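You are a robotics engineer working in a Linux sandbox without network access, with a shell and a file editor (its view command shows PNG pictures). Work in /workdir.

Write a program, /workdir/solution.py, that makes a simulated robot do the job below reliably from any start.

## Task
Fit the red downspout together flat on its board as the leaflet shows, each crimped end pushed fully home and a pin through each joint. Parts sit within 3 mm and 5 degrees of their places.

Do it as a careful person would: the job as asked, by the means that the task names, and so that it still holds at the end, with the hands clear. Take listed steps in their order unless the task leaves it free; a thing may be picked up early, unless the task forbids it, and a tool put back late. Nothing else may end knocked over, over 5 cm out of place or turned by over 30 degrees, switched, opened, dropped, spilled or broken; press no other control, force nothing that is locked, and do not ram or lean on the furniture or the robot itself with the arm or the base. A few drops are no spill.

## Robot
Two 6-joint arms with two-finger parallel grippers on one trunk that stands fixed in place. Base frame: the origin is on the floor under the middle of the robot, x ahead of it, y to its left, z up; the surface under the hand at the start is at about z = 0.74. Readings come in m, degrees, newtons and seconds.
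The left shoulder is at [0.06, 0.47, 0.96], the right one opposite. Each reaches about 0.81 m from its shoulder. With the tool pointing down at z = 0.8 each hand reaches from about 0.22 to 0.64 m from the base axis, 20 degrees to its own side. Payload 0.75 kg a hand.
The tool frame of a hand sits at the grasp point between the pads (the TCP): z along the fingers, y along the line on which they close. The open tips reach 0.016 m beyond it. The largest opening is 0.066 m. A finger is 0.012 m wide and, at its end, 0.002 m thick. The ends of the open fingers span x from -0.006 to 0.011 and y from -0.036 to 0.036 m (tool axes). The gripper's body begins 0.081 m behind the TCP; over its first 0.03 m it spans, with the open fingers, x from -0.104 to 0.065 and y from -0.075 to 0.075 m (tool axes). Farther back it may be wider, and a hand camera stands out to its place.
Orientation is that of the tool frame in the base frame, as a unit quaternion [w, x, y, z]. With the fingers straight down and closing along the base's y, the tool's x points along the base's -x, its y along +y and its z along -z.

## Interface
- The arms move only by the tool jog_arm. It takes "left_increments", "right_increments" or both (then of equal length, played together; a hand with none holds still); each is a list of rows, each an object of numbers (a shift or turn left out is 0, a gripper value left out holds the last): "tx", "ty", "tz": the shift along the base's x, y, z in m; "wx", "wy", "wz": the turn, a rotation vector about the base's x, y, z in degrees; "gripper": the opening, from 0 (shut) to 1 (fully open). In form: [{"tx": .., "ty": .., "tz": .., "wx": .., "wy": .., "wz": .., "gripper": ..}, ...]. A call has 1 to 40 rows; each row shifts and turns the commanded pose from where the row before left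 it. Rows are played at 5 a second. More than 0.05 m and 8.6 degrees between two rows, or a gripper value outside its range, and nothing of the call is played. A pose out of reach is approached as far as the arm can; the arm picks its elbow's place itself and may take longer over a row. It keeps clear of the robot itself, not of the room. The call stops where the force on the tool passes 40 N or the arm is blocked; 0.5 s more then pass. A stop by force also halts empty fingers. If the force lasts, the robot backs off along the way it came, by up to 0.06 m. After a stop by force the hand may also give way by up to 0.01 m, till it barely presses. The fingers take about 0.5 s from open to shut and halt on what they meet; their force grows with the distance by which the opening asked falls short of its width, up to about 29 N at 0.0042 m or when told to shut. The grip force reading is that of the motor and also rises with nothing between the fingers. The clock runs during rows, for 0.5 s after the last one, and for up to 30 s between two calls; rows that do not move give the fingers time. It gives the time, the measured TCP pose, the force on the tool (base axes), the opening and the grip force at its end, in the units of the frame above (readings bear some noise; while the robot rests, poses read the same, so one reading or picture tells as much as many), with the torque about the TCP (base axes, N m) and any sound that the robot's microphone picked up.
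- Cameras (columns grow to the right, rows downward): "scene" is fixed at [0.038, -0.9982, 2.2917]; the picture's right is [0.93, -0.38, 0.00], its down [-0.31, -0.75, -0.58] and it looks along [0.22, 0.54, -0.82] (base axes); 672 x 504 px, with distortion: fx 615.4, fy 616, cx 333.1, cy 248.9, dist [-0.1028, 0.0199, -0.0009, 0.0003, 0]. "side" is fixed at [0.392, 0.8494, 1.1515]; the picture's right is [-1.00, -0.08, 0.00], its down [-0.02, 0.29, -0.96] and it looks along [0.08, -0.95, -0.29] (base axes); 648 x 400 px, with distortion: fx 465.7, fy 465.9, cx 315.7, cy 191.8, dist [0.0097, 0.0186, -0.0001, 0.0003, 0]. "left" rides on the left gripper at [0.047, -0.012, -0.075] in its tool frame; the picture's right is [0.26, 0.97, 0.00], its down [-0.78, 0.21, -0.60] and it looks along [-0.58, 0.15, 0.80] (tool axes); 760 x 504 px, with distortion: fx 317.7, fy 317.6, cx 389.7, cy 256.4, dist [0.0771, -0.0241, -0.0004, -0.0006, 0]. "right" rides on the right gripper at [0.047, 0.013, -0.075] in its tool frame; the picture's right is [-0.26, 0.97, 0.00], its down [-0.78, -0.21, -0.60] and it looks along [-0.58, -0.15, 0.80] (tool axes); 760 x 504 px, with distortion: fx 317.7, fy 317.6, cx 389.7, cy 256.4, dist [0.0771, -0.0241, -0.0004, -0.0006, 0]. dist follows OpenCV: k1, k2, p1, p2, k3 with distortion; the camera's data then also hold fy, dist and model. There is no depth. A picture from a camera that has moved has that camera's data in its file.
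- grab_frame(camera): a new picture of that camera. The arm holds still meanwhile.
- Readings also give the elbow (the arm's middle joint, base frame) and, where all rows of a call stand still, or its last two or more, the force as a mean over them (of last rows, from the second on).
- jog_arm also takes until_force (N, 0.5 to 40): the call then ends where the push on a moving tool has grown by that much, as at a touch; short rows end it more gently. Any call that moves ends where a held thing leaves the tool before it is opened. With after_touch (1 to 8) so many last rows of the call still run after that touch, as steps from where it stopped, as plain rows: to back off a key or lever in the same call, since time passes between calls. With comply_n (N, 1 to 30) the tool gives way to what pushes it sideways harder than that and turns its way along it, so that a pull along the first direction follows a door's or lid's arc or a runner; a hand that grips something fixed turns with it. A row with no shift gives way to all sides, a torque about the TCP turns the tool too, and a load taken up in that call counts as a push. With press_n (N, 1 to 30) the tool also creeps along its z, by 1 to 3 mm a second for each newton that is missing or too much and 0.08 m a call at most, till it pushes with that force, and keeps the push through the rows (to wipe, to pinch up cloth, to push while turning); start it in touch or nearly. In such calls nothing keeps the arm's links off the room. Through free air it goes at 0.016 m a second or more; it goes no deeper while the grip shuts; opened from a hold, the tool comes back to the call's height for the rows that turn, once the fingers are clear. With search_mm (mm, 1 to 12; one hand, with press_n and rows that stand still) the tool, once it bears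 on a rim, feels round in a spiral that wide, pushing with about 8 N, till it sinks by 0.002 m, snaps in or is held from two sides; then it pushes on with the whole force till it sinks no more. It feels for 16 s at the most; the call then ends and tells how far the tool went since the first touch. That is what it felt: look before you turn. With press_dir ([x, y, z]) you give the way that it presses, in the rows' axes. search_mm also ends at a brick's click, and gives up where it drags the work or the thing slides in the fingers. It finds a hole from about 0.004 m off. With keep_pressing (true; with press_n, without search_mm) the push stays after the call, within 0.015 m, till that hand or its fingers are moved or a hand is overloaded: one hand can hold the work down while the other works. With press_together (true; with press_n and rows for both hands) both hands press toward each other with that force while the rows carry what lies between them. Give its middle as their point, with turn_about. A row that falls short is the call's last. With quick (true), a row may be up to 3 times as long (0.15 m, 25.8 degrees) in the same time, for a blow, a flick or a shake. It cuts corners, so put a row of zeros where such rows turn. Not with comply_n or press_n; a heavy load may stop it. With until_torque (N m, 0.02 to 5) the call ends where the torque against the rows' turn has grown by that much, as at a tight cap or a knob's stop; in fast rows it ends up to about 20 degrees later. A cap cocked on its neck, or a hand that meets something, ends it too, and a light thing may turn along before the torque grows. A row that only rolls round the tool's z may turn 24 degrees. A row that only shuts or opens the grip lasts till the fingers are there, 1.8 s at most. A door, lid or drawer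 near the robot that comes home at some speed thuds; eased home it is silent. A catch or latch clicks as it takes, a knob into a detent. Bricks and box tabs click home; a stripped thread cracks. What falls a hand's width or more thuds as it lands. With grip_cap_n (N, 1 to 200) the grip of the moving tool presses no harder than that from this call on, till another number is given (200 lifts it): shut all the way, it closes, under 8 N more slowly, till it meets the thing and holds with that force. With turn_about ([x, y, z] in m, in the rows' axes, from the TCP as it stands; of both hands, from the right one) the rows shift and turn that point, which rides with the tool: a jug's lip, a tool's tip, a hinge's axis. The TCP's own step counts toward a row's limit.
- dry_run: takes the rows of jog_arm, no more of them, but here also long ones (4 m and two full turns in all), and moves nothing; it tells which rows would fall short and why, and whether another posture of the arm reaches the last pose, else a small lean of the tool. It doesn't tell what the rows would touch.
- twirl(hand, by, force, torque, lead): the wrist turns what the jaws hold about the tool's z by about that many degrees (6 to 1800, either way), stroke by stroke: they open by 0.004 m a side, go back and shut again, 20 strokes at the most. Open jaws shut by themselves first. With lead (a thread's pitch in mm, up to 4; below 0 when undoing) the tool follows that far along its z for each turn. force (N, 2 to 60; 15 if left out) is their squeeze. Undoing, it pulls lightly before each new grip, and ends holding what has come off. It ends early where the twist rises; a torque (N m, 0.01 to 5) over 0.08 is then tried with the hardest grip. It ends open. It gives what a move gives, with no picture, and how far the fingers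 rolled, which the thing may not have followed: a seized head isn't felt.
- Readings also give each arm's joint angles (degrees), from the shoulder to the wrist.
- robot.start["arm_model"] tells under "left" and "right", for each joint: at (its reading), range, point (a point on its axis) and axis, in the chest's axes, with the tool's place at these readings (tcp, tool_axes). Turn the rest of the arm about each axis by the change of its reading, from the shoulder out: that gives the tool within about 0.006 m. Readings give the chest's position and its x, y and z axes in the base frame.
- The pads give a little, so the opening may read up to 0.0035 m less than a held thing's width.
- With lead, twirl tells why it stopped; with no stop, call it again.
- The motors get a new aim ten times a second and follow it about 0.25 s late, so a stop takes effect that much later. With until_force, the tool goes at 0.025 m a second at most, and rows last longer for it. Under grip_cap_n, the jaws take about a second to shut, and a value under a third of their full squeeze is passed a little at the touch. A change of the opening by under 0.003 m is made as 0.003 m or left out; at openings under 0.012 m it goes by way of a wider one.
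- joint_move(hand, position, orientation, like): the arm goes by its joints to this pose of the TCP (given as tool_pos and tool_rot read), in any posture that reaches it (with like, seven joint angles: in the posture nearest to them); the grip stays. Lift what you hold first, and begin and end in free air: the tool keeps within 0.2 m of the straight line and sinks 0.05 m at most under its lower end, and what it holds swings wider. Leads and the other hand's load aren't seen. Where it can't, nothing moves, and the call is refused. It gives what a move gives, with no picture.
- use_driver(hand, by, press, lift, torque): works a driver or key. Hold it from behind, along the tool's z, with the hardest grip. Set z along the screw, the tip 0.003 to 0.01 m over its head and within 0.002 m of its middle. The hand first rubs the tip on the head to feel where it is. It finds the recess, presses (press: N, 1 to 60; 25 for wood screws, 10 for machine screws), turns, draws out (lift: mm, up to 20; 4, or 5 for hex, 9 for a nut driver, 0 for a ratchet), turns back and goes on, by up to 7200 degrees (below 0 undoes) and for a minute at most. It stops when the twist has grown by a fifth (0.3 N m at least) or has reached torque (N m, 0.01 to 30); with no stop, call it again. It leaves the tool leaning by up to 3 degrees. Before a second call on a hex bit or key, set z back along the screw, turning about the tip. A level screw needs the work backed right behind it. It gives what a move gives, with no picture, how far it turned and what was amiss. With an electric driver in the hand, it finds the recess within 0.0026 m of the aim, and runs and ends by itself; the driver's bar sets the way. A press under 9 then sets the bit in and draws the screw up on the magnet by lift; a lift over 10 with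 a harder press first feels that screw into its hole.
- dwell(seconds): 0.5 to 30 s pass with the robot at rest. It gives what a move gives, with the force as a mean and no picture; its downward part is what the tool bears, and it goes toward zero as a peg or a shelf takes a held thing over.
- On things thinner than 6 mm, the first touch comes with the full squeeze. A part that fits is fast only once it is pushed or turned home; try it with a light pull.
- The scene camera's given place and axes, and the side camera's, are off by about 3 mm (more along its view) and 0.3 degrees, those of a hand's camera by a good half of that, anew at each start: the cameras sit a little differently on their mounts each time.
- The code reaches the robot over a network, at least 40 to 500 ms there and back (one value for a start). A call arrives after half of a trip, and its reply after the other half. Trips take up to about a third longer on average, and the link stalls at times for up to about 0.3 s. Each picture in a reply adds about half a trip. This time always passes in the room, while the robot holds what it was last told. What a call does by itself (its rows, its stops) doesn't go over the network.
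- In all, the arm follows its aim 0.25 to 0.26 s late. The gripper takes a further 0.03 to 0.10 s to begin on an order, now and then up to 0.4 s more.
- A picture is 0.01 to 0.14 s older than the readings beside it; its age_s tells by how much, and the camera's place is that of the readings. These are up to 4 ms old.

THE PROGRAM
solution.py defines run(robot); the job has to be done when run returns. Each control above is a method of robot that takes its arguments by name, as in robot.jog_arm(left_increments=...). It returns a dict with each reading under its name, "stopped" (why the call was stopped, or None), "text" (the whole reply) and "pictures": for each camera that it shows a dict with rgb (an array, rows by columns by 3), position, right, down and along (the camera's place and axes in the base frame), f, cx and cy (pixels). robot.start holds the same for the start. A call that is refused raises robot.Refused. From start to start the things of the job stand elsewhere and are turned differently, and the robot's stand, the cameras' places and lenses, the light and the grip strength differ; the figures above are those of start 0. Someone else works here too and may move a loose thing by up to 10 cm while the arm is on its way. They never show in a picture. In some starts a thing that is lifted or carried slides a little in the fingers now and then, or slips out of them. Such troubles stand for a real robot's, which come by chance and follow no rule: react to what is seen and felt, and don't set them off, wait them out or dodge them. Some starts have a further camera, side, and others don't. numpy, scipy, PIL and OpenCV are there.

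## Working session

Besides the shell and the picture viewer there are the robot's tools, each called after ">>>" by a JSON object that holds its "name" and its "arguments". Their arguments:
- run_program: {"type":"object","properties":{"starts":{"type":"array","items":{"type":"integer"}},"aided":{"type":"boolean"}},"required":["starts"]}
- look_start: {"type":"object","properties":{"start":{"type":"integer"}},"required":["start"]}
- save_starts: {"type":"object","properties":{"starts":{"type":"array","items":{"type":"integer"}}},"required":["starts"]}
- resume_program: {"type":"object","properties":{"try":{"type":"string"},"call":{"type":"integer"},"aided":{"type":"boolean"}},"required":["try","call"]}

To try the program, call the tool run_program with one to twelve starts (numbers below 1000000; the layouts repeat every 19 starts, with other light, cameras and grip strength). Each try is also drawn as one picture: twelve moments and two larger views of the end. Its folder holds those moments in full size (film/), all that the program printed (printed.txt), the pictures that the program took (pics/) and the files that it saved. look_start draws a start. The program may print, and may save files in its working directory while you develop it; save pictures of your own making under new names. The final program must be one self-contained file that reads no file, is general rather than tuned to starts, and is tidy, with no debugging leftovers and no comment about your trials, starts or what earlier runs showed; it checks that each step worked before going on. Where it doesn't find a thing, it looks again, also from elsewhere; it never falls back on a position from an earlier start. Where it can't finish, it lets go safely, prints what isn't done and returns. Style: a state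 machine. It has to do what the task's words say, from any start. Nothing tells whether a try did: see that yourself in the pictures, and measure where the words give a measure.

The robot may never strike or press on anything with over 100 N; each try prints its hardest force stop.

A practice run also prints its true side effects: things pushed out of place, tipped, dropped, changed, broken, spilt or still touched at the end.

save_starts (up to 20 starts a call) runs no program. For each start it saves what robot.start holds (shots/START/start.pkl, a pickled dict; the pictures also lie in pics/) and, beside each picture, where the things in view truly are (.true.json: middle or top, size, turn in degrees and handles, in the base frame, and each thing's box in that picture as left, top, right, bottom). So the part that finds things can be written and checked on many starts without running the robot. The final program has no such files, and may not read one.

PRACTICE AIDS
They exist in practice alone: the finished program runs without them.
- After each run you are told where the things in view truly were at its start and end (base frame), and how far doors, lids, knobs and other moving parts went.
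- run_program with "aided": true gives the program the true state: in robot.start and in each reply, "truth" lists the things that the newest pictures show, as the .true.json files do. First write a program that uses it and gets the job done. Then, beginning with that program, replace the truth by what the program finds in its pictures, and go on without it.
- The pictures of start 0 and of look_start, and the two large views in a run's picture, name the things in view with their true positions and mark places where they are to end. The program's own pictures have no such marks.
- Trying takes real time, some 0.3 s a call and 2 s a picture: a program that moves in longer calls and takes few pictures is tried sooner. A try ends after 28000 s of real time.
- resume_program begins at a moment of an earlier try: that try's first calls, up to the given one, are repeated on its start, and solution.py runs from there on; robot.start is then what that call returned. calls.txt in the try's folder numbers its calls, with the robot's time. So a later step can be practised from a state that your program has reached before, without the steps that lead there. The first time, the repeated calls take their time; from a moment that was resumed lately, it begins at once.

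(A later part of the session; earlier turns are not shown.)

>>> {"name": "run_program", "arguments": {"starts": [109,110,111,112,113,114,115,116,117,118], "aided": true}}

```text
start 109: the program ran to its end; ended at 1415 s after 634 calls; force stops 0; side effects: none; picture: runs/030_start109/film.png
truly, at the start (base frame, m): red elbow middle [0.396, 0.36, 0.792], turned -90.0 degrees; short red pipe middle [0.495, 0.046, 0.792], turned 171.0 degrees; red elbow middle [0.584, 0.343, 0.792], turned -15.0 degrees; long red pipe middle [0.635, -0.039, 0.792], turned -90.0 degrees; red elbow middle [0.599, -0.36, 0.792], turned -90.0 degrees; medium red pipe middle [0.369, -0.365, 0.792], turned 8.0 degrees; sheet pin middle [0.5, -0.056, 0.758], turned 78.0 degrees; sheet pin middle [0.387, 0.246, 0.758], turned -140.0 degrees; sheet pin middle [0.426, 0.169, 0.758], turned -5.0 degrees; sheet pin middle [0.403, -0.01, 0.758], turned 0.0 degrees; sheet pin middle [0.515, -0.111, 0.758], turned 6.0 degrees; downspout kit board middle [0.5, 0.0, 0.755], turned -90.0 degrees
truly, at the end (base frame, m): red elbow middle [0.471, 0.2, 0.792], turned -90.0 degrees; short red pipe middle [0.549, 0.153, 0.792], turned -15.0 degrees; red elbow middle [0.624, 0.097, 0.792], turned -15.0 degrees; long red pipe middle [0.65, -0.041, 0.792], turned -90.0 degrees; red elbow middle [0.615, -0.177, 0.792], turned -90.0 degrees; medium red pipe middle [0.518, -0.23, 0.792], turned -165.0 degrees; sheet pin middle [0.517, 0.162, 0.838], turned 93.0 degrees; sheet pin middle [0.649, 0.043, 0.838], turned 102.0 degrees; sheet pin middle [0.584, 0.144, 0.838], turned -24.0 degrees; sheet pin middle [0.65, -0.127, 0.838], turned 56.0 degrees; sheet pin middle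 [0.57, -0.216, 0.838], turned -105.0 degrees
 B[-0.3 -1.   0.5] moved[-0.4 -1.2 -0.5]
     held 496 [0.5 1.7 2.1] [-0.2  0.1  0. ] 0.0561
       slide 2.6/0.2/2/z0.0 -0.7/-0.1/0/z1.3
500 [1804s] MEASURE 
     seen 506 B[ 0.6  0.6 -0.1] moved[-0.  0. -0.] S[ 0.6 -0.1 -0.2] moved[ 0.   0.  -0.1]
     seam B S [ 0.3  0.9 -2.2] gap 0.5
506 [1819s] CARRY p right lean-25 tw0 tilt-0 w13/28 lift0.028 cost1.1 [  0.503  -0.063 168.   ]->[  0.456  -0.05  260.   ]
     seen 509 p[-3.6 -0.3  0.8] moved[-1.6 -0.1  0. ]
     held 514 [ 0. -0.  0.] [-0.2  0.1 -0. ] 0.0117
     seen 522 p[-1.3  1.   0.8] moved[3.1 0.9 0.9]
522 [1876s] PIN S left lean35 tw0 [  0.457  -0.052 261.   ]
     seen 526 p[0.1 1.  0.8] moved[1.4 0.  0. ]
     held 531 [ 1.1  0.  -0. ] [-0.2 -0.3  0. ] 0.0114
       sink 543 True tip [23.5 -0.  26.8] aim [-1.1  0. ] [0.6 0.3 7.1] [-2.4  0.6  1.8] [-2.1  1.1 -2.8] [-1.9  0.3 -8.5] [ -1.6  -0.7 -12.9]
     standing [[1]]
547 [1947s] MEASURE 
     seen 555 C[-4.   0.1  2.4] moved[-0.   0.   0.1] M[-1.5 -0.2  0.5] moved[-0.   0.1 -0.1]
     seam M C [ 7.2 -0.8 -3.9] gap 7.2
555 [1967s] PUSH M right lean0 tw0 tilt0 w57/66 lift0.0 cost0.1 [  0.57   -0.212 191.62 ]->[  0.578  -0.211 195.506]
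     seen 557 M[-1.4 -0.2  0.2] moved[ 0.1  0.  -0.2]
     held 560 [-1.5 -0.   1. ] [0.2 0.1 0. ] 0.0558
       slide 7.1/-1.4/-4/z0.0 -2.0/-0.8/-0/z0.9
564 [1994s] MEASURE 
     seen 570 C[-1.8  0.7  0.4] moved[-0.  -0.1 -0. ] M[-1.1  0.4 -0.3] moved[ 0. -0.  0.]
     seam M C [ 1.7 -0.4 -0.7] gap 0.0
570 [2006s] CARRY p right lean0 tw0 tilt0 w13/28 lift0.028 cost0.1 [ 0.507 -0.116 96.   ]->[ 0.481 -0.1   20.   ]
     seen 573 p[ 0.9 -1.5 -0.2] moved[ 1.  -0.5  0. ]
     held 578 [0. 0. 0.] [-0.4 -0.1  0. ] 0.0114
     seen 585 p[   8.3    0.9 -179.2] moved[2.6 5.4 0.9]
585 [2040s] PIN M right lean35 tw0 [ 0.479 -0.094 21.   ]
     seen 588 p[   8.5    1.1 -179.2] moved[-0.3 -0.1  0. ]
     held 593 [ 1.4  0.  -0. ] [-0.1 -0.3  0. ] 0.0117
       sink 606 False tip [22.8 -0.  26.3] aim [-0.5 -0.4] [-0.5  0.4  3.5] [1.  0.7 1.1] [2.3 1.2 1.2] [2.4 1.6 1.4] [3.5 0.9 1.3]
       sink 616 True tip [22.8 -0.  26.3] aim [-0.5 -0.5] [ 0.6 -0.4  7.3] [-1.2 -1.6 -0.9] [ 0.6 -1.  -6.7] [  0.3  -0.8 -13.6] [  2.3  -0.4 -13.5]
     standing [[1]]
620 [2155s] INSPECT 
     seen 626
     standing [[1, 1], [1, 1]]
     seen 632
     standing [[1, 1], [1, 1], [1, 0]]
632 [2195s] LEAVE 
Done: all five joints are pushed home and pinned.
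TRUE seams [ 0.1 -0.3  0. ] [0.7 1.9 0. ] [-0.4  1.   0. ] [-0.2  1.6  0. ] [-0.5 -0.2  0. ]

start 110: the program ran to its end; ended at 776 s after 305 calls; force stops 0; side effects: none; picture: runs/030_start110/film.png
truly, at the start (base frame, m): red elbow middle [0.396, 0.26, 0.792], turned -90.0 degrees; short red pipe middle [0.485, -0.168, 0.792], turned -5.0 degrees; red elbow middle [0.583, 0.244, 0.792], turned -15.0 degrees; long red pipe middle [0.635, -0.139, 0.792], turned -90.0 degrees; red elbow middle [0.599, -0.46, 0.792], turned -90.0 degrees; medium red pipe middle [0.452, -0.382, 0.792], turned 177.0 degrees; sheet pin middle [0.491, 0.139, 0.758], turned 86.0 degrees; sheet pin middle [0.396, -0.02, 0.758], turned -163.0 degrees; sheet pin middle [0.478, -0.056, 0.758], turned -135.0 degrees; sheet pin middle [0.534, 0.045, 0.758], turned -115.0 degrees; sheet pin middle [0.56, -0.015, 0.758], turned 75.0 degrees; downspout kit board middle [0.5, -0.1, 0.755], turned -90.0 degrees
truly, at the end (base frame, m): red elbow middle [0.396, 0.26, 0.792], turned -90.0 degrees; short red pipe middle [0.436, -0.188, 0.792], turned -8.0 degrees; red elbow middle [0.61, -0.003, 0.792], turned -15.0 degrees; long red pipe middle [0.635, -0.141, 0.792], turned -90.0 degrees; red elbow middle [0.599, -0.46, 0.792], turned -90.0 degrees; medium red pipe middle [0.452, -0.382, 0.792], turned 177.0 degrees; sheet pin middle [0.507, 0.149, 0.758], turned 171.0 degrees; sheet pin middle [0.403, -0.018, 0.759], turned -163.0 degrees; sheet pin middle [0.473, -0.061, 0.759], turned -135.0 degrees; sheet pin middle [0.437, -0.076, 0.758], turned -130.0 degrees; sheet pin middle [0.509, -0.019, 0.758], turned 11.0 degrees; downspout kit board middle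 [0.5, -0.1, 0.755], turned -90.0 degrees; orange crew t-shirt middle [0.833, -0.402, 0.784], its own corners (two of the hem, then the upper outer ends) [[0.927, -0.394, 0.743], [0.823, -0.421, 0.742], [0.914, -0.273, 0.752], [0.902, -0.462, 0.741]], the middle of its top edge [0.723, -0.37, 0.744], 12% lying open; downspout leaflet middle [0.865, 0.053, 0.873], turned -84.0 degrees
] moved[ 0.4  0.1 -1.2]
141 [646s] CARRY A left lean25 tw0 tilt0 w57/66 lift0.028 cost1.1 [  0.536   0.293 344.982]->[  0.562   0.09  344.718]
     seen 145 A[ 1.3 -0.8  0.2] moved[-0.1  0.2  0.2]
     held 148 [-0.4 -0.   0.9] [0.3 0.3 0. ] 0.0563
155 [687s] MEASURE 
     seen 162 A[ 1.2 -1.1 -0.2] moved[ 0. -0. -0.] L[ 0.6  1.  -0.2] moved[-0. -0. -0.]
     seam A L [37.6  1.6  1. ] gap 37.6
162 [708s] PUSH A left lean35 tw0 tilt0 w57/66 lift0.0 cost5.2 [  0.562   0.088 -16.217]->[  0.562   0.049 344.779]
     seen 165 A[ 0.8 -0.9 -0.6] moved[-0.4  0.2 -0.4]
  !! TROUBLE 165 a part is not where it was
165 [722s] RECOVER 
165 [722s] SURVEY 
  located True B[0.1 1.2 0.1] S[ 0.6 -0.3 -1.1] A[ 1.3 -1.6  0.1] L[ 0.4  1.  -0.1] C[ 0.5  0.8 -0.2] M[-0.9  0.8 -0.2] p[0.7 1.3 0. ] p[ 0.5 -0.7  1. ] p[0.7 0.1 1. ] p[-0.6 -0.6 -2. ] p[ 1.2 -0.4  0. ]
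212 [875s] MEASURE 
     seen 219 A[ 1.2 -1.2 -0.2] moved[-0. -0. -0.] L[ 0.6  1.1 -0.3] moved[-0.  0. -0.]
     seam A L [37.4  1.8  0.9] gap 37.4
219 [908s] PUSH A left lean35 tw0 tilt0 w57/66 lift0.0 cost5.2 [  0.562   0.088 343.776]->[  0.562   0.05  344.666]
     seen 222 A[ 0.8 -0.8 -0.6] moved[-0.4  0.4 -0.4]
  !! TROUBLE 222 a part is not where it was
222 [924s] RECOVER 
222 [924s] SURVEY 
  located True B[0.3 1.1 0.2] S[ 0.6 -0.4 -1. ] A[ 1.2 -1.6 -0. ] L[ 0.4  1.  -0.1] C[ 0.7  0.8 -0.2] M[-1.1  1.  -0.2] p[0.1 1.2 0. ] p[ 0.9 -0.3  1. ] p[0.7 0.1 1. ] p[-0.6 -0.6 -2. ] p[ 1.9 -0.5  0. ]
269 [1079s] MEASURE 
     seen 275 A[ 1.2 -1.1 -0.1] moved[ 0.  0. -0.] L[ 0.6  1.3 -0.4] moved[ 0.  0. -0.]
     seam A L [37.7  1.6  0.6] gap 37.7
275 [1102s] PUSH A left lean35 tw0 tilt0 w57/66 lift0.0 cost5.2 [  0.562   0.088 343.9  ]->[  0.562   0.05  344.514]
     seen 278 A[ 0.9 -0.9 -0.6] moved[-0.4  0.2 -0.5]
     held 282 [ 0.7 -0.   0. ] [-0.2 -0.3  0. ] 0.0562
       slide 39.3/2.3/1/z0.0 32.1/-0.4/-0/z5.5 32.7/-0.6/-0/z0.3 31.6/-1.4/0/z0.5 29.3/0.9/0/z1.2 23.9/-0.1/0/z0.4 15.1/1.0/-0/z0.2 6.7/-1.4/-0/z1.2 0.5/-1.0/-0/z0.3 -0.4/-0.4/-0/z0.0
294 [1178s] MEASURE 
     seen 302 A[ 1.5 -0.3 -1.2] moved[-0.  0.  0.] L[ 0.9  1.7 -0.4] moved[ 0.  0. -0.]
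     seam A L [-1.4  1.   0.8] gap 0.0
302 [1204s] CARRY S right lean0 tw0 tilt0 w57/66 lift0.028 cost0.1 [  0.442  -0.166 353.949]->[  0.426  -0.144 320.   ]
     seen 304 S[46.4 23.7  2. ] moved[0. 0. 0.]
  !! TROUBLE 304 the short pipe is not where it was
TRUE seams [ 0.1 -1.3  0. ] [ 65.3 251.7  -7. ] [  67.  -402.1    7. ] [182.8   0.6   0. ] [  17.3 -118.3  -18. ]

start 111: the program ran to its end; ended at 1183 s after 513 calls; force stops 0; side effects: none; picture: runs/030_start111/film.png
truly, at the start (base frame, m): red elbow middle [0.342, 0.368, 0.792], turned -62.0 degrees; short red pipe middle [0.444, 0.121, 0.792], turned -38.0 degrees; red elbow middle [0.532, 0.398, 0.792], turned -15.0 degrees; long red pipe middle [0.582, 0.016, 0.792], turned -90.0 degrees; red elbow middle [0.544, -0.305, 0.792], turned -90.0 degrees; medium red pipe middle [0.359, -0.224, 0.792], turned -52.0 degrees; sheet pin middle [0.522, -0.072, 0.758], turned -36.0 degrees; sheet pin middle [0.515, 0.21, 0.758], turned 162.0 degrees; sheet pin middle [0.365, 0.191, 0.758], turned 15.0 degrees; sheet pin middle [0.474, 0.203, 0.758], turned -137.0 degrees; sheet pin middle [0.338, -0.013, 0.758], turned -147.0 degrees; downspout kit board middle [0.447, 0.055, 0.755], turned -90.0 degrees
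truly, at the end (base frame, m): red elbow middle [0.408, 0.263, 0.792], turned -91.0 degrees; short red pipe middle [0.486, 0.214, 0.792], turned -16.0 degrees; red elbow middle [0.559, 0.156, 0.792], turned -16.0 degrees; long red pipe middle [0.583, 0.017, 0.792], turned -90.0 degrees; red elbow middle [0.547, -0.12, 0.792], turned -90.0 degrees; medium red pipe middle [0.45, -0.173, 0.792], turned -164.0 degrees; sheet pin middle [0.502, -0.158, 0.838], turned 98.0 degrees; sheet pin middle [0.52, 0.203, 0.838], turned 90.0 degrees; sheet pin middle [0.583, -0.069, 0.838], turned 133.0 degrees; sheet pin middle [0.584, 0.101, 0.838], turned 83.0 degrees; sheet pin middle [0.454, 0.224, 0.838], turned 67.0 degrees
held 362 [ 0.5  0.  -0. ] [ 0.3 -0.1 -0. ] 0.0117
       sink 371 True tip [24.8  0.  27.6] aim [-1.   0.2] [-0.6 -0.3  4.9] [-0.4 -0.5 -1.1] [-0.2 -0.8 -7.8] [ -0.4  -1.8 -13.5] [  1.2  -1.6 -13.6]
     standing [[1]]
375 [1393s] MEASURE 
     seen 383 S[-0.4 -0.3 -0.8] moved[-0.   0.  -0.1] A[-0.2 -0.8 -0.1] moved[-0.  0. -0.]
     seam S A [0.5 0.5 0.7] gap 0.3
383 [1408s] PIN A left lean35 tw0 [  0.486   0.356 198.   ]
     seen 386 p[ 1.6  0.1 -1.4] moved[ 1.4 -0.2  0. ]
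     held 391 [-0.4  0.  -0. ] [ 0.2 -0.  -0. ] 0.0117
       sink 402 True tip [25.2  0.  27.8] aim [-1.1 -0. ] [ 0.4 -0.2  6.1] [ 0.8 -1.  -0.9] [ 1.1 -0.6 -7.3] [  1.1  -1.3 -14. ] [  2.6  -2.2 -13.9]
     standing [[1]]
406 [1487s] MEASURE 
     seen 414 B[ 1.2 -0.6  1.4] moved[-0.   0.  -0.1] S[ 0.  -0.5 -0.1] moved[ 0.  -0.   0.1]
     seam B S [-0.5 -0.  -0.5] gap 0.6
414 [1506s] CARRY p right lean-48 tw0 tilt-0 w13/22 lift0.028 cost3.6 [  0.337  -0.01  303.   ]->[  0.382  -0.018 280.   ]
     seen 418 p[ 1.  -0.5  0.6] moved[-0.8 -0.5  0. ]
     held 421 [-0.1  0.  -0. ] [0.1 0.  0. ] 0.0117
     seen 429 p[ 1.4  0.3 -0.4] moved[ 1.7 -1.7 -0.8]
429 [1567s] PIN S left lean35 tw0 [  0.382  -0.02  279.   ]
     seen 433 p[ 1.   0.2 -0.4] moved[-0.4 -0.1  0. ]
     held 437 [ 2.2 -0.  -0. ] [ 0.1 -0.3 -0. ] 0.0117
       sink 448 True tip [24.   0.  27.1] aim [-1.1 -0. ] [-0.   0.2  4.4] [ 0.9  0.8 -3.6] [  1.   -0.6 -12.7] [  2.7  -0.3 -14.2]
     standing [[1]]
452 [1650s] MEASURE 
     seen 460 C[-0.8  1.4 -0.3] moved[-0.1  0.   0. ] M[-1.6 -0.1  0.4] moved[-0. -0.  0.]
     seam M C [0.2 0.4 1.7] gap 0.4
460 [1671s] CARRY p right lean12 tw0 tilt0 w13/28 lift0.028 cost1.9 [  0.483  -0.045 120.   ]->[ 0.482 -0.044  0.   ]
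     seen 464 p[ 0.7 -0.3 -0.4] moved[-0.4 -0.2  0. ]
     held 469 [-0.3 -0.   0. ] [-0.7 -0.3  0. ] 0.0117
     seen 477 p[ 3.4 -0.3 -0.4] moved[-0.8  0.4 -0.1]
477 [1720s] PIN M right lean35 tw0 [ 0.482 -0.042  0.   ]
     seen 480 p[ 2.  -1.1 -0.4] moved[-1.4 -0.8  0. ]
     held 484 [ 0.6  0.  -0. ] [0.1 0.  0. ] 0.0117
       sink 496 True tip [25.9  0.  28.3] aim [-0.8 -0. ] [-0.4 -0.2  5.5] [ 0.1 -0.6 -1.2] [-0.3 -0.5 -7.9] [  0.8   0.1 -13.7] [  1.4   1.4 -14.1]
     standing [[1]]
500 [1807s] INSPECT 
     seen 505
     standing [[1, 1], [1, 1]]
     seen 511
     standing [[1, 1], [1, 1], [1, 1]]
511 [1837s] LEAVE 
Done: all five joints are pushed home and pinned.
TRUE seams [ 0.7 -1.6  1. ] [-0.  1.  0.] [0.6 0.7 0. ] [0.8 0.6 0. ] [-0.5 -1.4  1. ]

start 112: the program ran to its end; ended at 1677 s after 687 calls; force stops 0; side effects: none; picture: runs/030_start112/film.png
truly, at the start (base frame, m): red elbow middle [0.316, 0.333, 0.792], turned 36.0 degrees; short red pipe middle [0.398, -0.125, 0.792], turned 48.0 degrees; red elbow middle [0.529, 0.351, 0.792], turned -14.0 degrees; long red pipe middle [0.588, -0.03, 0.792], turned -89.0 degrees; red elbow middle [0.558, -0.352, 0.792], turned -89.0 degrees; medium red pipe middle [0.308, -0.283, 0.792], turned 70.0 degrees; sheet pin middle [0.339, 0.115, 0.758], turned -45.0 degrees; sheet pin middle [0.328, 0.185, 0.758], turned -114.0 degrees; sheet pin middle [0.51, -0.051, 0.758], turned 124.0 degrees; sheet pin middle [0.478, 0.085, 0.758], turned 129.0 degrees; sheet pin middle [0.457, 0.168, 0.758], turned -46.0 degrees; downspout kit board middle [0.452, 0.007, 0.755], turned -89.0 degrees
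truly, at the end (base frame, m): red elbow middle [0.412, 0.206, 0.792], turned -88.0 degrees; short red pipe middle [0.492, 0.162, 0.792], turned -13.0 degrees; red elbow middle [0.569, 0.108, 0.792], turned -13.0 degrees; long red pipe middle [0.597, -0.03, 0.792], turned -89.0 degrees; red elbow middle [0.563, -0.167, 0.792], turned -90.0 degrees; medium red pipe middle [0.465, -0.219, 0.792], turned -165.0 degrees; sheet pin middle [0.528, 0.153, 0.838], turned -46.0 degrees; sheet pin middle [0.598, -0.116, 0.838], turned 149.0 degrees; sheet pin middle [0.46, 0.169, 0.838], turned 47.0 degrees; sheet pin middle [0.517, -0.204, 0.838], turned 149.0 degrees; sheet pin middle [0.596, 0.054, 0.838], turned 60.0 degrees
38s] PUSH B left lean12 tw0 tilt0 w57/66 lift0.0 cost3.2 [  0.366   0.269 -87.011]->[  0.372   0.272 -89.302]
     seen 552 B[ 0.2 -0.6  0.7] moved[-0.6 -1.3 -0.4]
     held 557 [ 0.3  1.1 -0.8] [-0.2 -0.  -0. ] 0.056
       slide 2.2/1.1/-2/z0.0 -0.6/2.2/-0/z0.7
561 [2068s] MEASURE 
     seen 567 B[-0.3  1.6  0.1] moved[-0.   0.1 -0.2] S[ 0.8 -0.3 -0.3] moved[ 0.  -0.   0.1]
     seam B S [-0.2 -0.   0.6] gap 0.4
567 [2081s] CARRY p right lean-12 tw0 tilt-0 w13/28 lift0.028 cost1.1 [  0.51   -0.051 213.   ]->[  0.484  -0.07  320.   ]
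     seen 571 p[-2.   0.3 -0.9] moved[-1.4 -0.3  0. ]
     held 576 [-3.9  0.   0.1] [-0.2  0.6 -0. ] 0.0116
     seen 583 p[-0.9  0.1  1.1] moved[ 1.1 -1.7  0.7]
583 [2130s] PIN S left lean35 tw0 [  0.484  -0.071 321.   ]
     seen 588 p[ 0.8 -0.3  1.1] moved[ 1.7 -0.5  0. ]
     held 593 [ 1.   0.  -0.1] [ 0.  -0.9 -0. ] 0.0116
       sink 605 True tip [24.1  0.  27.6] aim [-1.6  0.3] [-0.1 -0.2  6.5] [ 0.3  0.3 -1.3] [ 0.9 -0.2 -6.9] [  1.1  -0.4 -13.7] [  2.9  -0.6 -13.8]
     standing [[1]]
609 [2240s] MEASURE 
     seen 617 C[ 1.3  1.5 -2.8] moved[-0.2 -0.1  0.1] M[-0.5 -0.8  0.4] moved[-0.  0.  0.]
     seam M C [2.4 1.  1.2] gap 2.7
617 [2266s] PUSH M right lean0 tw0 tilt0 w57/66 lift0.0 cost0.1 [  0.52   -0.205 194.317]->[  0.522  -0.204 193.092]
     seen 619 M[-0.3 -0.8  0.1] moved[ 0.3  0.1 -0.3]
     held 622 [-0.1  0.   0.1] [-0.3  0.1 -0. ] 0.056
       slide 2.7/-0.1/1/z0.0 -0.9/-0.6/0/z0.4
626 [2302s] MEASURE 
     seen 632 C[-0.3  0.6 -0.8] moved[-0.2 -0.   0. ] M[-0.3 -0.7 -0.6] moved[-0.   0.  -0.1]
     seam M C [ 0.1  0.5 -1.8] gap 0.3
632 [2319s] CARRY p left lean-12 tw0 tilt-0 w13/28 lift0.028 cost1.2 [  0.477   0.086 219.   ]->[  0.457   0.054 100.   ]
     seen 635 p[-1.3  0.4  0.1] moved[-0.7  0.8  0. ]
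     held 640 [-1.5 -0.  -0. ] [ 0.  -0.1 -0. ] 0.0118
     seen 648 p[-0.6  0.1 -1.9] moved[-2.  -0.  -1.2]
648 [2381s] PIN M right lean35 tw0 [ 0.459  0.052 99.   ]
     seen 652 p[ 1.6 -0.1  1.1] moved[ 2.2 -0.1  3. ]
     held 655 [ 0.5 -0.  -0. ] [-0.1 -0.4  0. ] 0.0116
       sink 669 True tip [25.6 -0.  28.3] aim [-0.  -0.2] [-1.4  1.1  4.9] [-1.   0.9 -3.9] [ -1.2   0.4 -12.6] [  1.3   1.4 -13.8]
     standing [[1]]
673 [2466s] INSPECT 
     seen 679
     standing [[1, 1], [1, 1]]
     seen 685
     standing [[1, 1], [1, 1], [1, 1]]
685 [2491s] LEAVE 
Done: all five joints are pushed home and pinned.
TRUE seams [ 1.  -1.4 -1. ] [1.  1.3 0. ] [-0.1  1.4  0. ] [ 0.8  1.3 -1. ] [ 0.2 -1.4  0. ]

start 113: the program ran to its end; ended at 1329 s after 577 calls; force stops 0; side effects: none; picture: runs/030_start113/film.png
truly, at the start (base frame, m): red elbow middle [0.339, 0.246, 0.792], turned 115.0 degrees; short red pipe middle [0.456, -0.103, 0.792], turned 96.0 degrees; red elbow middle [0.534, 0.243, 0.792], turned -15.0 degrees; long red pipe middle [0.585, -0.139, 0.792], turned -90.0 degrees; red elbow middle [0.549, -0.46, 0.792], turned -90.0 degrees; medium red pipe middle [0.377, -0.385, 0.792], turned 154.0 degrees; sheet pin middle [0.444, 0.025, 0.758], turned 43.0 degrees; sheet pin middle [0.426, -0.217, 0.758], turned -134.0 degrees; sheet pin middle [0.524, -0.198, 0.758], turned 87.0 degrees; sheet pin middle [0.421, -0.014, 0.758], turned 176.0 degrees; sheet pin middle [0.529, -0.024, 0.758], turned -148.0 degrees; downspout kit board middle [0.45, -0.1, 0.755], turned -90.0 degrees
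truly, at the end (base frame, m): red elbow middle [0.53, 0.118, 0.792], turned -107.0 degrees; short red pipe middle [0.591, 0.05, 0.792], turned -32.0 degrees; red elbow middle [0.644, -0.027, 0.792], turned -33.0 degrees; long red pipe middle [0.62, -0.166, 0.792], turned -111.0 degrees; red elbow middle [0.535, -0.279, 0.792], turned -113.0 degrees; medium red pipe middle [0.377, -0.385, 0.792], turned 154.0 degrees; sheet pin middle [0.365, 0.005, 0.758], turned 11.0 degrees; sheet pin middle [0.421, -0.222, 0.759], turned -134.0 degrees; sheet pin middle [0.524, -0.191, 0.759], turned 87.0 degrees; sheet pin middle [0.406, -0.013, 0.759], turned -4.0 degrees; sheet pin middle [0.387, -0.104, 0.759], turned -150.0 degrees; downspout kit board middle [0.45, -0.1, 0.755], turned -90.0 degrees; orange crew t-shirt middle [0.783, -0.403, 0.784], its own corners (two of the hem, then the upper outer ends) [[0.877, -0.395, 0.743], [0.773, -0.422, 0.742], [0.864, -0.274, 0.752], [0.852, -0.462, 0.741]], the middle of its top edge [0.673, -0.371, 0.744], 12% lying open; downspout leaflet middle [0.797, 0.055, 0.873], turned -99.0 degrees
0.6/-0/z-0.2
433 [1638s] MEASURE 
  !! TROUBLE 439 the short pipe is not where it was
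     seam B S [-2.1  0.4  0.4] gap nan
439 [1653s] RECOVER 
439 [1653s] SURVEY 
  located True B[0.6 0.9 1.1] S[ 1.2  0.8 -0.7] A[ 0.5 -1.1  2.7] L[-0.2  1.8 -0.6] C[0.5 0.5 0.2] M[-0.7  0.2 -0.3] p[-1.8 -0.1  0.6] p[0.5 0.4 0.6] p[   9.5   -0.1 -178.4] p[ 1.4 -0.1 -0.4] p[-0.2 -0.3 -1.4]
486 [1777s] MEASURE 
     seen 492 B[0.5 0.7 0.9] moved[-0.  -0.  -0.1] S[1.  0.3 0.3] moved[0. 0. 0.]
     seam B S [30.2 18.9 -5.6] gap 30.2
492 [1795s] CARRY B left lean0 tw0 tilt0 w57/66 lift0.028 cost0.7 [   0.472    0.179 -101.714]->[   0.484    0.208 -107.28 ]
     seen 494 B[0.6 1.1 0.8] moved[ 0.1  0.4 -0. ]
     held 498 [ 1.8  0.  -1.5] [0.1 0.1 0. ] 0.0563
505 [1841s] MEASURE 
     seen 511 B[0.7 0.9 0.1] moved[-0.  0. -0.] S[ 0.9 -0.1 -0.2] moved[ 0.  0. -0.]
     seam B S [40.4  1.8  0.7] gap 40.4
511 [1853s] PUSH B left lean12 tw0 tilt0 w57/66 lift0.0 cost2.1 [   0.486    0.208 -108.488]->[  0.519   0.186 252.213]
     seen 513 B[-0.2 -0.3 -0.1] moved[-0.9 -1.3 -0.2]
     held 517 [0.1 0.3 0.6] [ 0.2 -0.  -0. ] 0.056
       slide 40.4/1.7/1/z0.0 31.7/1.2/0/z4.8 30.1/0.8/0/z2.3 32.1/0.8/0/z0.0 29.6/0.3/0/z-0.1 23.9/-1.7/-0/z1.2 14.4/-1.2/-0/z0.1 7.5/-1.2/0/z0.5 -1.9/-1.3/-0/z0.0
528 [1912s] MEASURE 
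     seen 534 B[0.3 1.4 0.4] moved[ 0.  0. -0.] S[ 1.1 -0.1 -0.8] moved[-0.  0. -0.]
     seam B S [-1.1  0.1 -1.2] gap 0.0
534 [1926s] CARRY C right lean0 tw0 tilt0 w57/66 lift0.028 cost0.9 [  0.585  -0.4   269.649]->[  0.574  -0.274 246.793]
     seen 537 C[0.7 0.7 0.4] moved[0.3 0.2 0.2]
     held 540 [ 0.9  0.  -1.9] [-0.3  0.  -0. ] 0.056
547 [1970s] MEASURE 
     seen 553 L[-0.1  0.4  0.3] moved[ 0.  0. -0.] C[-0.7  0.3 -0.1] moved[ 0.   0.1 -0.1]
     seam C L [37.2 -0.6 -1.4] gap 37.2
553 [1982s] PUSH C right lean0 tw0 tilt0 w57/66 lift0.0 cost1.8 [  0.574  -0.272 245.297]->[  0.59   -0.238 246.69 ]
     seen 555 C[-0.6  0.1  0.3] moved[ 0.1 -0.2  0.5]
     held 558 [ 1.6 -0.   2.2] [ 0.  -0.1 -0. ] 0.056
       slide 37.2/-0.2/-1/z0.0 32.1/0.2/0/z6.4 31.0/1.5/-0/z0.5 32.2/-0.3/0/z0.4 29.3/1.2/0/z-0.2 23.0/-3.3/-0/z0.2 16.3/0.1/-0/z0.7 5.3/0.8/0/z0.5 -0.3/1.4/0/z3.2 -2.3/3.3/-0/z0.4
570 [2036s] MEASURE 
     seen 576 L[ 0.1  1.6 -0.4] moved[-0.1 -0.1  0.2] C[-0.1  1.2 -1. ] moved[ 0.  0. -0.]
     seam C L [ 0.9  0.6 -2.6] gap 0.7
  !! TROUBLE 576 no way was found to go on
TRUE seams [ 1.8 -0.9 -3. ] [ 0.2  0.5 -1. ] [-0.2  0.9  0. ] [ 1.1 -0.  -2. ] [ 37.2 122.  -18. ]

start 114: the program ran to its end; ended at 1650 s after 691 calls; force stops 0; side effects: none; picture: runs/030_start114/film.png
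truly, at the start (base frame, m): red elbow middle [0.363, 0.259, 0.792], turned -176.0 degrees; short red pipe middle [0.508, -0.043, 0.792], turned -88.0 degrees; red elbow middle [0.584, 0.293, 0.792], turned -15.0 degrees; long red pipe middle [0.635, -0.089, 0.792], turned -90.0 degrees; red elbow middle [0.599, -0.41, 0.792], turned -90.0 degrees; medium red pipe middle [0.382, -0.459, 0.792], turned -14.0 degrees; sheet pin middle [0.55, 0.173, 0.758], turned 60.0 degrees; sheet pin middle [0.582, -0.093, 0.758], turned -135.0 degrees; sheet pin middle [0.566, -0.21, 0.758], turned 57.0 degrees; sheet pin middle [0.583, -0.004, 0.758], turned -89.0 degrees; sheet pin middle [0.47, 0.039, 0.758], turned 66.0 degrees; downspout kit board middle [0.5, -0.05, 0.755], turned -90.0 degrees
truly, at the end (base frame, m): red elbow middle [0.465, 0.142, 0.792], turned -90.0 degrees; short red pipe middle [0.544, 0.096, 0.792], turned -15.0 degrees; red elbow middle [0.618, 0.039, 0.792], turned -15.0 degrees; long red pipe middle [0.644, -0.099, 0.792], turned -90.0 degrees; red elbow middle [0.608, -0.236, 0.792], turned -91.0 degrees; medium red pipe middle [0.509, -0.287, 0.792], turned -166.0 degrees; sheet pin middle [0.58, 0.086, 0.838], turned 28.0 degrees; sheet pin middle [0.561, -0.273, 0.838], turned 16.0 degrees; sheet pin middle [0.644, -0.186, 0.838], turned 124.0 degrees; sheet pin middle [0.511, 0.104, 0.838], turned -120.0 degrees; sheet pin middle [0.643, -0.015, 0.838], turned 125.0 degrees
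>[   0.57    -0.274 -166.379]
     seen 540 M[-0.9 -0.  -0. ] moved[-0.1 -0.3  0.3]
     held 544 [1.4 0.  0.8] [-0.1 -0.2  0. ] 0.0559
       slide 2.4/-0.4/-1/z0.0 -0.8/-1.8/0/z1.2
548 [2065s] MEASURE 
     seen 554 C[-0.2  0.5 -0.1] moved[-0.1  0.   0. ] M[-0.6  0.5 -0.3] moved[ 0.  0. -0.]
     seam M C [ 2.2 -0.4 -0.2] gap 1.4
554 [2079s] PUSH M right lean0 tw0 tilt0 w57/66 lift0.0 cost0.1 [  0.568  -0.272 193.57 ]->[   0.571   -0.272 -166.21 ]
     seen 556 M[-0.4  0.3 -0.1] moved[ 0.2 -0.1  0.2]
     held 560 [-0.3 -0.   0.6] [ 0.2 -0.2 -0. ] 0.0559
       slide 1.4/-0.0/0/z0.0 -0.9/-0.3/0/z1.8
564 [2124s] MEASURE 
     seen 570 C[-0.1  1.2 -0.3] moved[-0.1  0.1  0.1] M[-0.5  0.5 -0.7] moved[-0.  0. -0.]
     seam M C [ 3.5 -0.2 -1.4] gap 2.1
570 [2141s] PUSH M right lean0 tw0 tilt0 w57/66 lift0.0 cost0.1 [  0.571  -0.273 193.256]->[   0.575   -0.272 -165.351]
     seen 572 M[-0.7  0.3 -0.5] moved[-0.2 -0.3  0.2]
     held 576 [-1.   0.   1.9] [0.  0.2 0. ] 0.0559
       slide 2.1/-0.9/-1/z0.0 -0.2/-1.8/-0/z2.0 -1.2/-1.6/-0/z1.5
581 [2186s] MEASURE 
     seen 587 C[-2.5  0.4  0.8] moved[-0.1  0.   0. ] M[-1.1 -0.2  0.1] moved[ 0.  0. -0.]
     seam M C [ 1.5  0.1 -0.7] gap 0.0
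587 [2201s] CARRY p right lean0 tw0 tilt-20 w13/28 lift0.028 cost2.2 [  0.573  -0.096 315.   ]->[  0.535  -0.102 340.   ]
     seen 590 p[-0.6  0.1  0.1] moved[-1.7  0.6  0. ]
     held 595 [0.7 0.  0. ] [-0.2 -0.4 -0.1] 0.0116
     seen 603 p[ 0.2 -0.1 -0.9] moved[ 0.7 -0.6 -0.9]
603 [2258s] PIN M right lean35 tw0 [  0.536  -0.101 339.   ]
     seen 605 p[ 1.2  0.  -0.9] moved[1.  0.2 0. ]
     held 609 [ 1.1 -0.  -0.1] [ 0.4 -0.5 -0. ] 0.0116
       sink 619 True tip [24.   0.1 27.2] aim [-0.   0.3] [-0.   0.5  7.1] [ 1.2 -0.   1. ] [ 0.8  0.9 -5. ] [  0.3   0.6 -11.8] [  1.8   0.4 -13.9]
     standing [[1]]
623 [2339s] INSPECT 
     seen 628
     standing [[1, 1], [1, 1], [1, 1]]
     seen 633
     standing [[1, 1], [0, 0]]
  !! TROUBLE 633 a pin has come out
633 [2369s] RECOVER 
633 [2369s] SURVEY 
     standing [[1, 1, 1, 1], [1, 1], [1, 1, 1, 1, 1, 1], [1, 1, 1, 1, 1, 1], [1, 1, 1]]
  located True B[0.2 0.7 1.5] S[ 2.5 -2.3  0.9] A[ 0.6 -1.   0.1] L[2.8 0.  0.3] C[ 1.8  0.8 -2.3] M[-1.6 -0.7  0.4]
680 [2479s] INSPECT 
     seen 684
     standing [[1, 1], [1, 0]]
     seen 689
     standing [[1, 1], [1, 1], [1, 1]]
689 [2505s] LEAVE 
Done: all five joints are pushed home and pinned.
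TRUE seams [ 0.1 -0.3  0. ] [0.  0.7 0. ] [0.3 2.3 0. ] [ 1.4  1.7 -1. ] [ 0.5 -0.7  0. ]

start 115: the program ran to its end; ended at 1472 s after 650 calls; force stops 0; side effects: none; picture: runs/030_start115/film.png
truly, at the start (base frame, m): red elbow middle [0.342, 0.366, 0.792], turned -89.0 degrees; short red pipe middle [0.384, -0.143, 0.792], turned 57.0 degrees; red elbow middle [0.53, 0.351, 0.792], turned -14.0 degrees; long red pipe middle [0.586, -0.03, 0.792], turned -89.0 degrees; red elbow middle [0.554, -0.352, 0.792], turned -89.0 degrees; medium red pipe middle [0.359, -0.297, 0.792], turned -151.0 degrees; sheet pin middle [0.445, 0.167, 0.758], turned -156.0 degrees; sheet pin middle [0.356, 0.026, 0.758], turned -103.0 degrees; sheet pin middle [0.399, 0.191, 0.758], turned 139.0 degrees; sheet pin middle [0.342, 0.088, 0.758], turned -138.0 degrees; sheet pin middle [0.509, 0.001, 0.758], turned -135.0 degrees; downspout kit board middle [0.451, 0.007, 0.755], turned -89.0 degrees
truly, at the end (base frame, m): red elbow middle [0.426, 0.188, 0.792], turned -90.0 degrees; short red pipe middle [0.505, 0.142, 0.792], turned -15.0 degrees; red elbow middle [0.579, 0.084, 0.792], turned -15.0 degrees; long red pipe middle [0.602, -0.055, 0.792], turned -92.0 degrees; red elbow middle [0.561, -0.191, 0.792], turned -92.0 degrees; medium red pipe middle [0.461, -0.239, 0.792], turned -168.0 degrees; sheet pin middle [0.599, -0.142, 0.838], turned 42.0 degrees; sheet pin middle [0.54, 0.132, 0.838], turned 143.0 degrees; sheet pin middle [0.604, 0.029, 0.838], turned 167.0 degrees; sheet pin middle [0.514, -0.228, 0.838], turned -165.0 degrees; sheet pin middle [0.472, 0.149, 0.838], turned 115.0 degrees
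348.   ]
     seen 508 p[ 2.5 -1.  -1.2] moved[ 2.3 -0.3 -3. ]
     held 512 [ 0.3  0.  -0. ] [ 0.1 -0.2 -0. ] 0.0114
       sink 520 True tip [24.2  0.  27.2] aim [-1.8  0.1] [-0.8  0.1  3.2] [ 0.6 -0.3 -3. ] [  0.9  -0.3 -11. ] [  1.3  -1.2 -13.6]
     standing [[1]]
524 [1990s] MEASURE 
     seen 532 B[1.  0.1 1.1] moved[-0.   0.  -0.1] S[ 0.3 -0.5 -0.1] moved[ 0. -0. -0.]
     seam B S [ 0.6  0.8 -3.2] gap 0.9
532 [2009s] PIN S left lean30 tw10 [  0.507   0.006 315.   ]
     seen 535 p[1.3 0.2 0.8] moved[-1.7 -0.3  0. ]
     held 538 [ 1.1  0.  -0. ] [ 0.1 -0.2 -0. ] 0.0114
       sink 551 True tip [24.1  0.  24.3] aim [-1.1  0. ] [0.3 0.5 5.4] [-0.2  1.4 -0.1] [-0.6  1.7 -5.8] [ -0.8   0.6 -10.9] [ -0.1  -0.7 -13.1]
     standing [[]]
555 [2077s] MEASURE 
     seen 563 C[ 0.2  2.3 -1.7] moved[ 0.  -0.2  0.2] M[-2.4  0.3 -0.1] moved[-0.  0. -0.]
     seam M C [-0.3  1.  -0.4] gap 1.7
563 [2096s] PUSH M right lean0 tw0 tilt0 w57/66 lift0.0 cost0.1 [  0.518  -0.226 189.157]->[  0.518  -0.225 189.531]
     seen 565 M[-1.9  0.4 -0.4] moved[ 0.5  0.  -0.3]
     held 569 [ 0.4  0.  -0.3] [ 0.1 -0.1 -0. ] 0.0559
       slide 1.7/0.9/-1/z0.0 0.5/0.6/0/z0.4 -0.7/0.0/0/z-0.0
574 [2135s] MEASURE 
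     seen 580 C[-0.1  1.7 -0.9] moved[-0.1  0.2  0. ] M[-1.9  0.6  0.3] moved[0. 0. 0.]
     seam M C [-0.3  0.7 -0.8] gap 0.4
580 [2147s] CARRY p left lean0 tw0 tilt0 w13/28 lift0.028 cost0.6 [  0.34    0.096 309.   ]->[  0.353   0.103 400.   ]
     seen 583 p[2.6 0.1 0.8] moved[ 0.9 -0.2  3. ]
     held 588 [ 2.4 -0.   0.1] [ 0.  -0.5 -0. ] 0.0118
     seen 596 p[ 1.7 -1.1 -1.2] moved[ 1.  -0.3 -0.8]
596 [2206s] PIN M right lean35 tw0 [ 0.352  0.103 39.   ]
     seen 601 p[ 0.5 -0.4 -1.2] moved[-1.2  0.7  0. ]
     held 606 [ 0.5  0.  -0.1] [ 0.1 -0.5 -0. ] 0.0118
       sink 616 False tip [24.3  0.  27.5] aim [-0.2  0.3] [-0.3 -0.7  3.6] [ 2.  -0.3  0.5] [ 3.1 -0.1  0.4] [2.7 0.  0.3] [4.2 1.2 0.6]
       sink 624 False tip [24.3  0.  27.5] aim [-0.2  0.3] [-0.4  0.2  4.8] [2.7 0.8 1.9] [2.4 0.7 1.9] [2.4 0.7 1.9] [ 4.1 -0.   2.1]
       sink 633 True tip [25.5  0.  28.4] aim [2.1 2.2] [ 0.4 -0.2  3.6] [ 0.  -0.1  0.4] [ 2.3  0.5 -4.8] [  1.5  -0.2 -10.9] [  1.9   1.1 -14.5]
     standing [[1]]
637 [2389s] INSPECT 
     seen 642
     standing [[1, 1], [1, 1]]
     seen 648
     standing [[1, 1], [1, 1], [1, 1]]
648 [2423s] LEAVE 
Done: all five joints are pushed home and pinned.
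TRUE seams [ 1.1  0.2 -2. ] [ 0.3 -0.3  0. ] [0.3 2.3 0. ] [1.1 0.4 0. ] [ 0.3 -0.8 -1. ]

start 116: the program ran to its end; ended at 771 s after 328 calls; force stops 0; side effects: none; picture: runs/030_start116/film.png
truly, at the start (base frame, m): red elbow middle [0.396, 0.441, 0.792], turned 169.0 degrees; short red pipe middle [0.512, -0.007, 0.792], turned 83.0 degrees; red elbow middle [0.584, 0.443, 0.792], turned -15.0 degrees; long red pipe middle [0.635, 0.061, 0.792], turned -90.0 degrees; red elbow middle [0.599, -0.26, 0.792], turned -90.0 degrees; medium red pipe middle [0.412, -0.19, 0.792], turned -61.0 degrees; sheet pin middle [0.549, 0.27, 0.758], turned -166.0 degrees; sheet pin middle [0.46, 0.122, 0.758], turned 168.0 degrees; sheet pin middle [0.408, 0.264, 0.758], turned -172.0 degrees; sheet pin middle [0.454, 0.288, 0.758], turned -133.0 degrees; sheet pin middle [0.556, 0.134, 0.758], turned 63.0 degrees; downspout kit board middle [0.5, 0.1, 0.755], turned -90.0 degrees
truly, at the end (base frame, m): red elbow middle [0.396, 0.441, 0.792], turned 169.0 degrees; short red pipe middle [0.487, -0.001, 0.792], turned 1.0 degrees; red elbow middle [0.617, 0.194, 0.792], turned -16.0 degrees; long red pipe middle [0.638, 0.055, 0.792], turned -92.0 degrees; red elbow middle [0.599, -0.26, 0.792], turned -90.0 degrees; medium red pipe middle [0.412, -0.19, 0.792], turned -61.0 degrees; sheet pin middle [0.511, 0.347, 0.759], turned 151.0 degrees; sheet pin middle [0.467, 0.12, 0.759], turned 168.0 degrees; sheet pin middle [0.367, 0.224, 0.758], turned -89.0 degrees; sheet pin middle [0.44, 0.204, 0.758], turned 110.0 degrees; sheet pin middle [0.553, 0.127, 0.759], turned 63.0 degrees; downspout kit board middle [0.5, 0.1, 0.755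], turned -90.0 degrees; downspout leaflet middle [0.83, 0.186, 0.873], turned -81.0 degrees; orange crew t-shirt middle [0.833, -0.203, 0.784], its own corners (two of the hem, then the upper outer ends) [[0.927, -0.195, 0.743], [0.823, -0.222, 0.742], [0.914, -0.074, 0.752], [0.902, -0.262, 0.741]], the middle of its top edge [0.723, -0.171, 0.744], 12% lying open
   0.1 -0.1]
     seam A L [ 2.   0.7 -3. ] gap 2.5
141 [666s] PUSH A left lean0 tw0 tilt0 w57/66 lift0.0 cost4.6 [  0.563   0.245 -14.776]->[  0.568   0.247 342.201]
     seen 143 A[ 1.1 -0.7 -1. ] moved[-0.2  0.1 -0.5]
     held 147 [ 0.8 -0.   0.3] [ 0.  -0.2 -0. ] 0.0563
       slide 3.4/1.3/-3/z0.0 0.2/1.5/-0/z1.0 -1.0/0.1/-0/z1.1
152 [699s] MEASURE 
     seen 158 A[ 1.3  0.5 -1.2] moved[ 0. -0.  0.] L[-0.3  0.9 -1. ] moved[ 0. -0. -0.]
     seam A L [-1.   0.4 -0.8] gap 0.1
158 [713s] CARRY S right lean25 tw0 tilt0 w57/66 lift0.028 cost0.7 [ 0.509 -0.059 82.799]->[ 0.439 -0.004  0.   ]
     seen 161 S[-0.7 -0.8  0. ] moved[-0.2  0.3 -0.1]
     held 166 [ 3.  -0.   1.8] [-0.3 -0.5  0. ] 0.056
     seen 177 S[ 1.1 -0.3 -0.8] moved[ 0. -0.  0.]
177 [771s] CARRY S left lean25 tw0 tilt0 w57/66 lift0.028 cost0.9 [ 0.441 -0.005 -0.028]->[  0.464   0.277 -17.463]
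     seen 180 S[ 1.1 -0.4 -0.7] moved[-0.  -0.1  0.1]
  !! TROUBLE 180 a part is not where it was
180 [784s] RECOVER 
180 [784s] SURVEY 
  located True B[-0.8  0.5  0.4] S[ 1.2 -0.2 -0.5] A[ 1.6  0.2 -0.4] L[ 0.   1.5 -0.5] C[ 0.5  0.7 -0.1] M[ 0.6  0.2 -0.5] p[-0.1  1.3  0.3] p[-0.7  0.6 -0.7] p[-1.5  0.1  0.3] p[   8.3    0.3 -178.7] p[ 1.5 -0.3 -0.7]
227 [938s] CARRY S left lean25 tw0 tilt0 w57/66 lift0.028 cost0.9 [ 0.441 -0.005  0.223]->[  0.464   0.275 -16.644]
     seen 229 S[ 0.8 -0.5 -0.6] moved[-0.4 -0.3 -0.1]
  !! TROUBLE 229 a part is not where it was
229 [956s] RECOVER 
229 [956s] SURVEY 
  located True B[-0.6  0.6  0.6] S[ 1.1 -0.3 -0.6] A[ 1.5  0.1 -0.4] L[ 0.   1.4 -0.4] C[ 0.3  0.8 -0.1] M[ 0.6  0.1 -0.3] p[-0.1  1.3  0.3] p[-0.4  0.   2.3] p[-1.5  0.1  0.3] p[   8.3    0.3 -178.7] p[ 1.5 -0.9 -0.7]
276 [1099s] CARRY S left lean25 tw0 tilt0 w57/66 lift0.028 cost0.9 [ 0.441 -0.005  0.168]->[  0.464   0.275 -16.676]
     seen 278 S[ 1.1 -0.4 -0.7] moved[ 0.  -0.1 -0.1]
  !! TROUBLE 278 a part is not where it was
278 [1111s] RECOVER 
278 [1111s] SURVEY 
  located True B[-0.8  0.4  0.4] S[ 1.1 -0.2 -0.6] A[ 1.5  0.3 -0.7] L[-0.1  1.3 -0.4] C[ 0.5  0.8 -0.1] M[ 0.5  0.4 -0.6] p[-0.7  0.6 -0.7] p[-1.5  0.1  0.3] p[0.1 1.4 0.3] p[   8.3    0.3 -178.7] p[ 1.5 -0.9 -0.7]
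325 [1246s] CARRY S left lean25 tw0 tilt0 w57/66 lift0.028 cost0.9 [ 0.441 -0.005  0.146]->[  0.464   0.276 -16.946]
     seen 327 S[ 0.8 -0.2 -0.7] moved[-0.3 -0.  -0.1]
  !! TROUBLE 327 a part is not where it was
TRUE seams [ 0.7 -1.1 -1. ] [ 60.7 246.8 -17. ] [340.7 258.1 117. ] [178.7   6.3   2. ] [ 140.3 -209.2  104. ]

start 117: the program ran to its end; ended at 1166 s after 541 calls; force stops 0; side effects: none; picture: runs/030_start117/film.png
truly, at the start (base frame, m): red elbow middle [0.403, 0.317, 0.792], turned -91.0 degrees; short red pipe middle [0.465, 0.141, 0.792], turned 160.0 degrees; red elbow middle [0.59, 0.299, 0.792], turned -16.0 degrees; long red pipe middle [0.637, -0.084, 0.792], turned -91.0 degrees; red elbow middle [0.597, -0.405, 0.792], turned -91.0 degrees; medium red pipe middle [0.387, -0.31, 0.792], turned -172.0 degrees; sheet pin middle [0.385, 0.141, 0.758], turned -107.0 degrees; sheet pin middle [0.576, -0.113, 0.758], turned -127.0 degrees; sheet pin middle [0.541, -0.14, 0.758], turned 139.0 degrees; sheet pin middle [0.478, 0.046, 0.758], turned -128.0 degrees; sheet pin middle [0.474, -0.18, 0.758], turned -57.0 degrees; downspout kit board middle [0.503, -0.044, 0.755], turned -91.0 degrees
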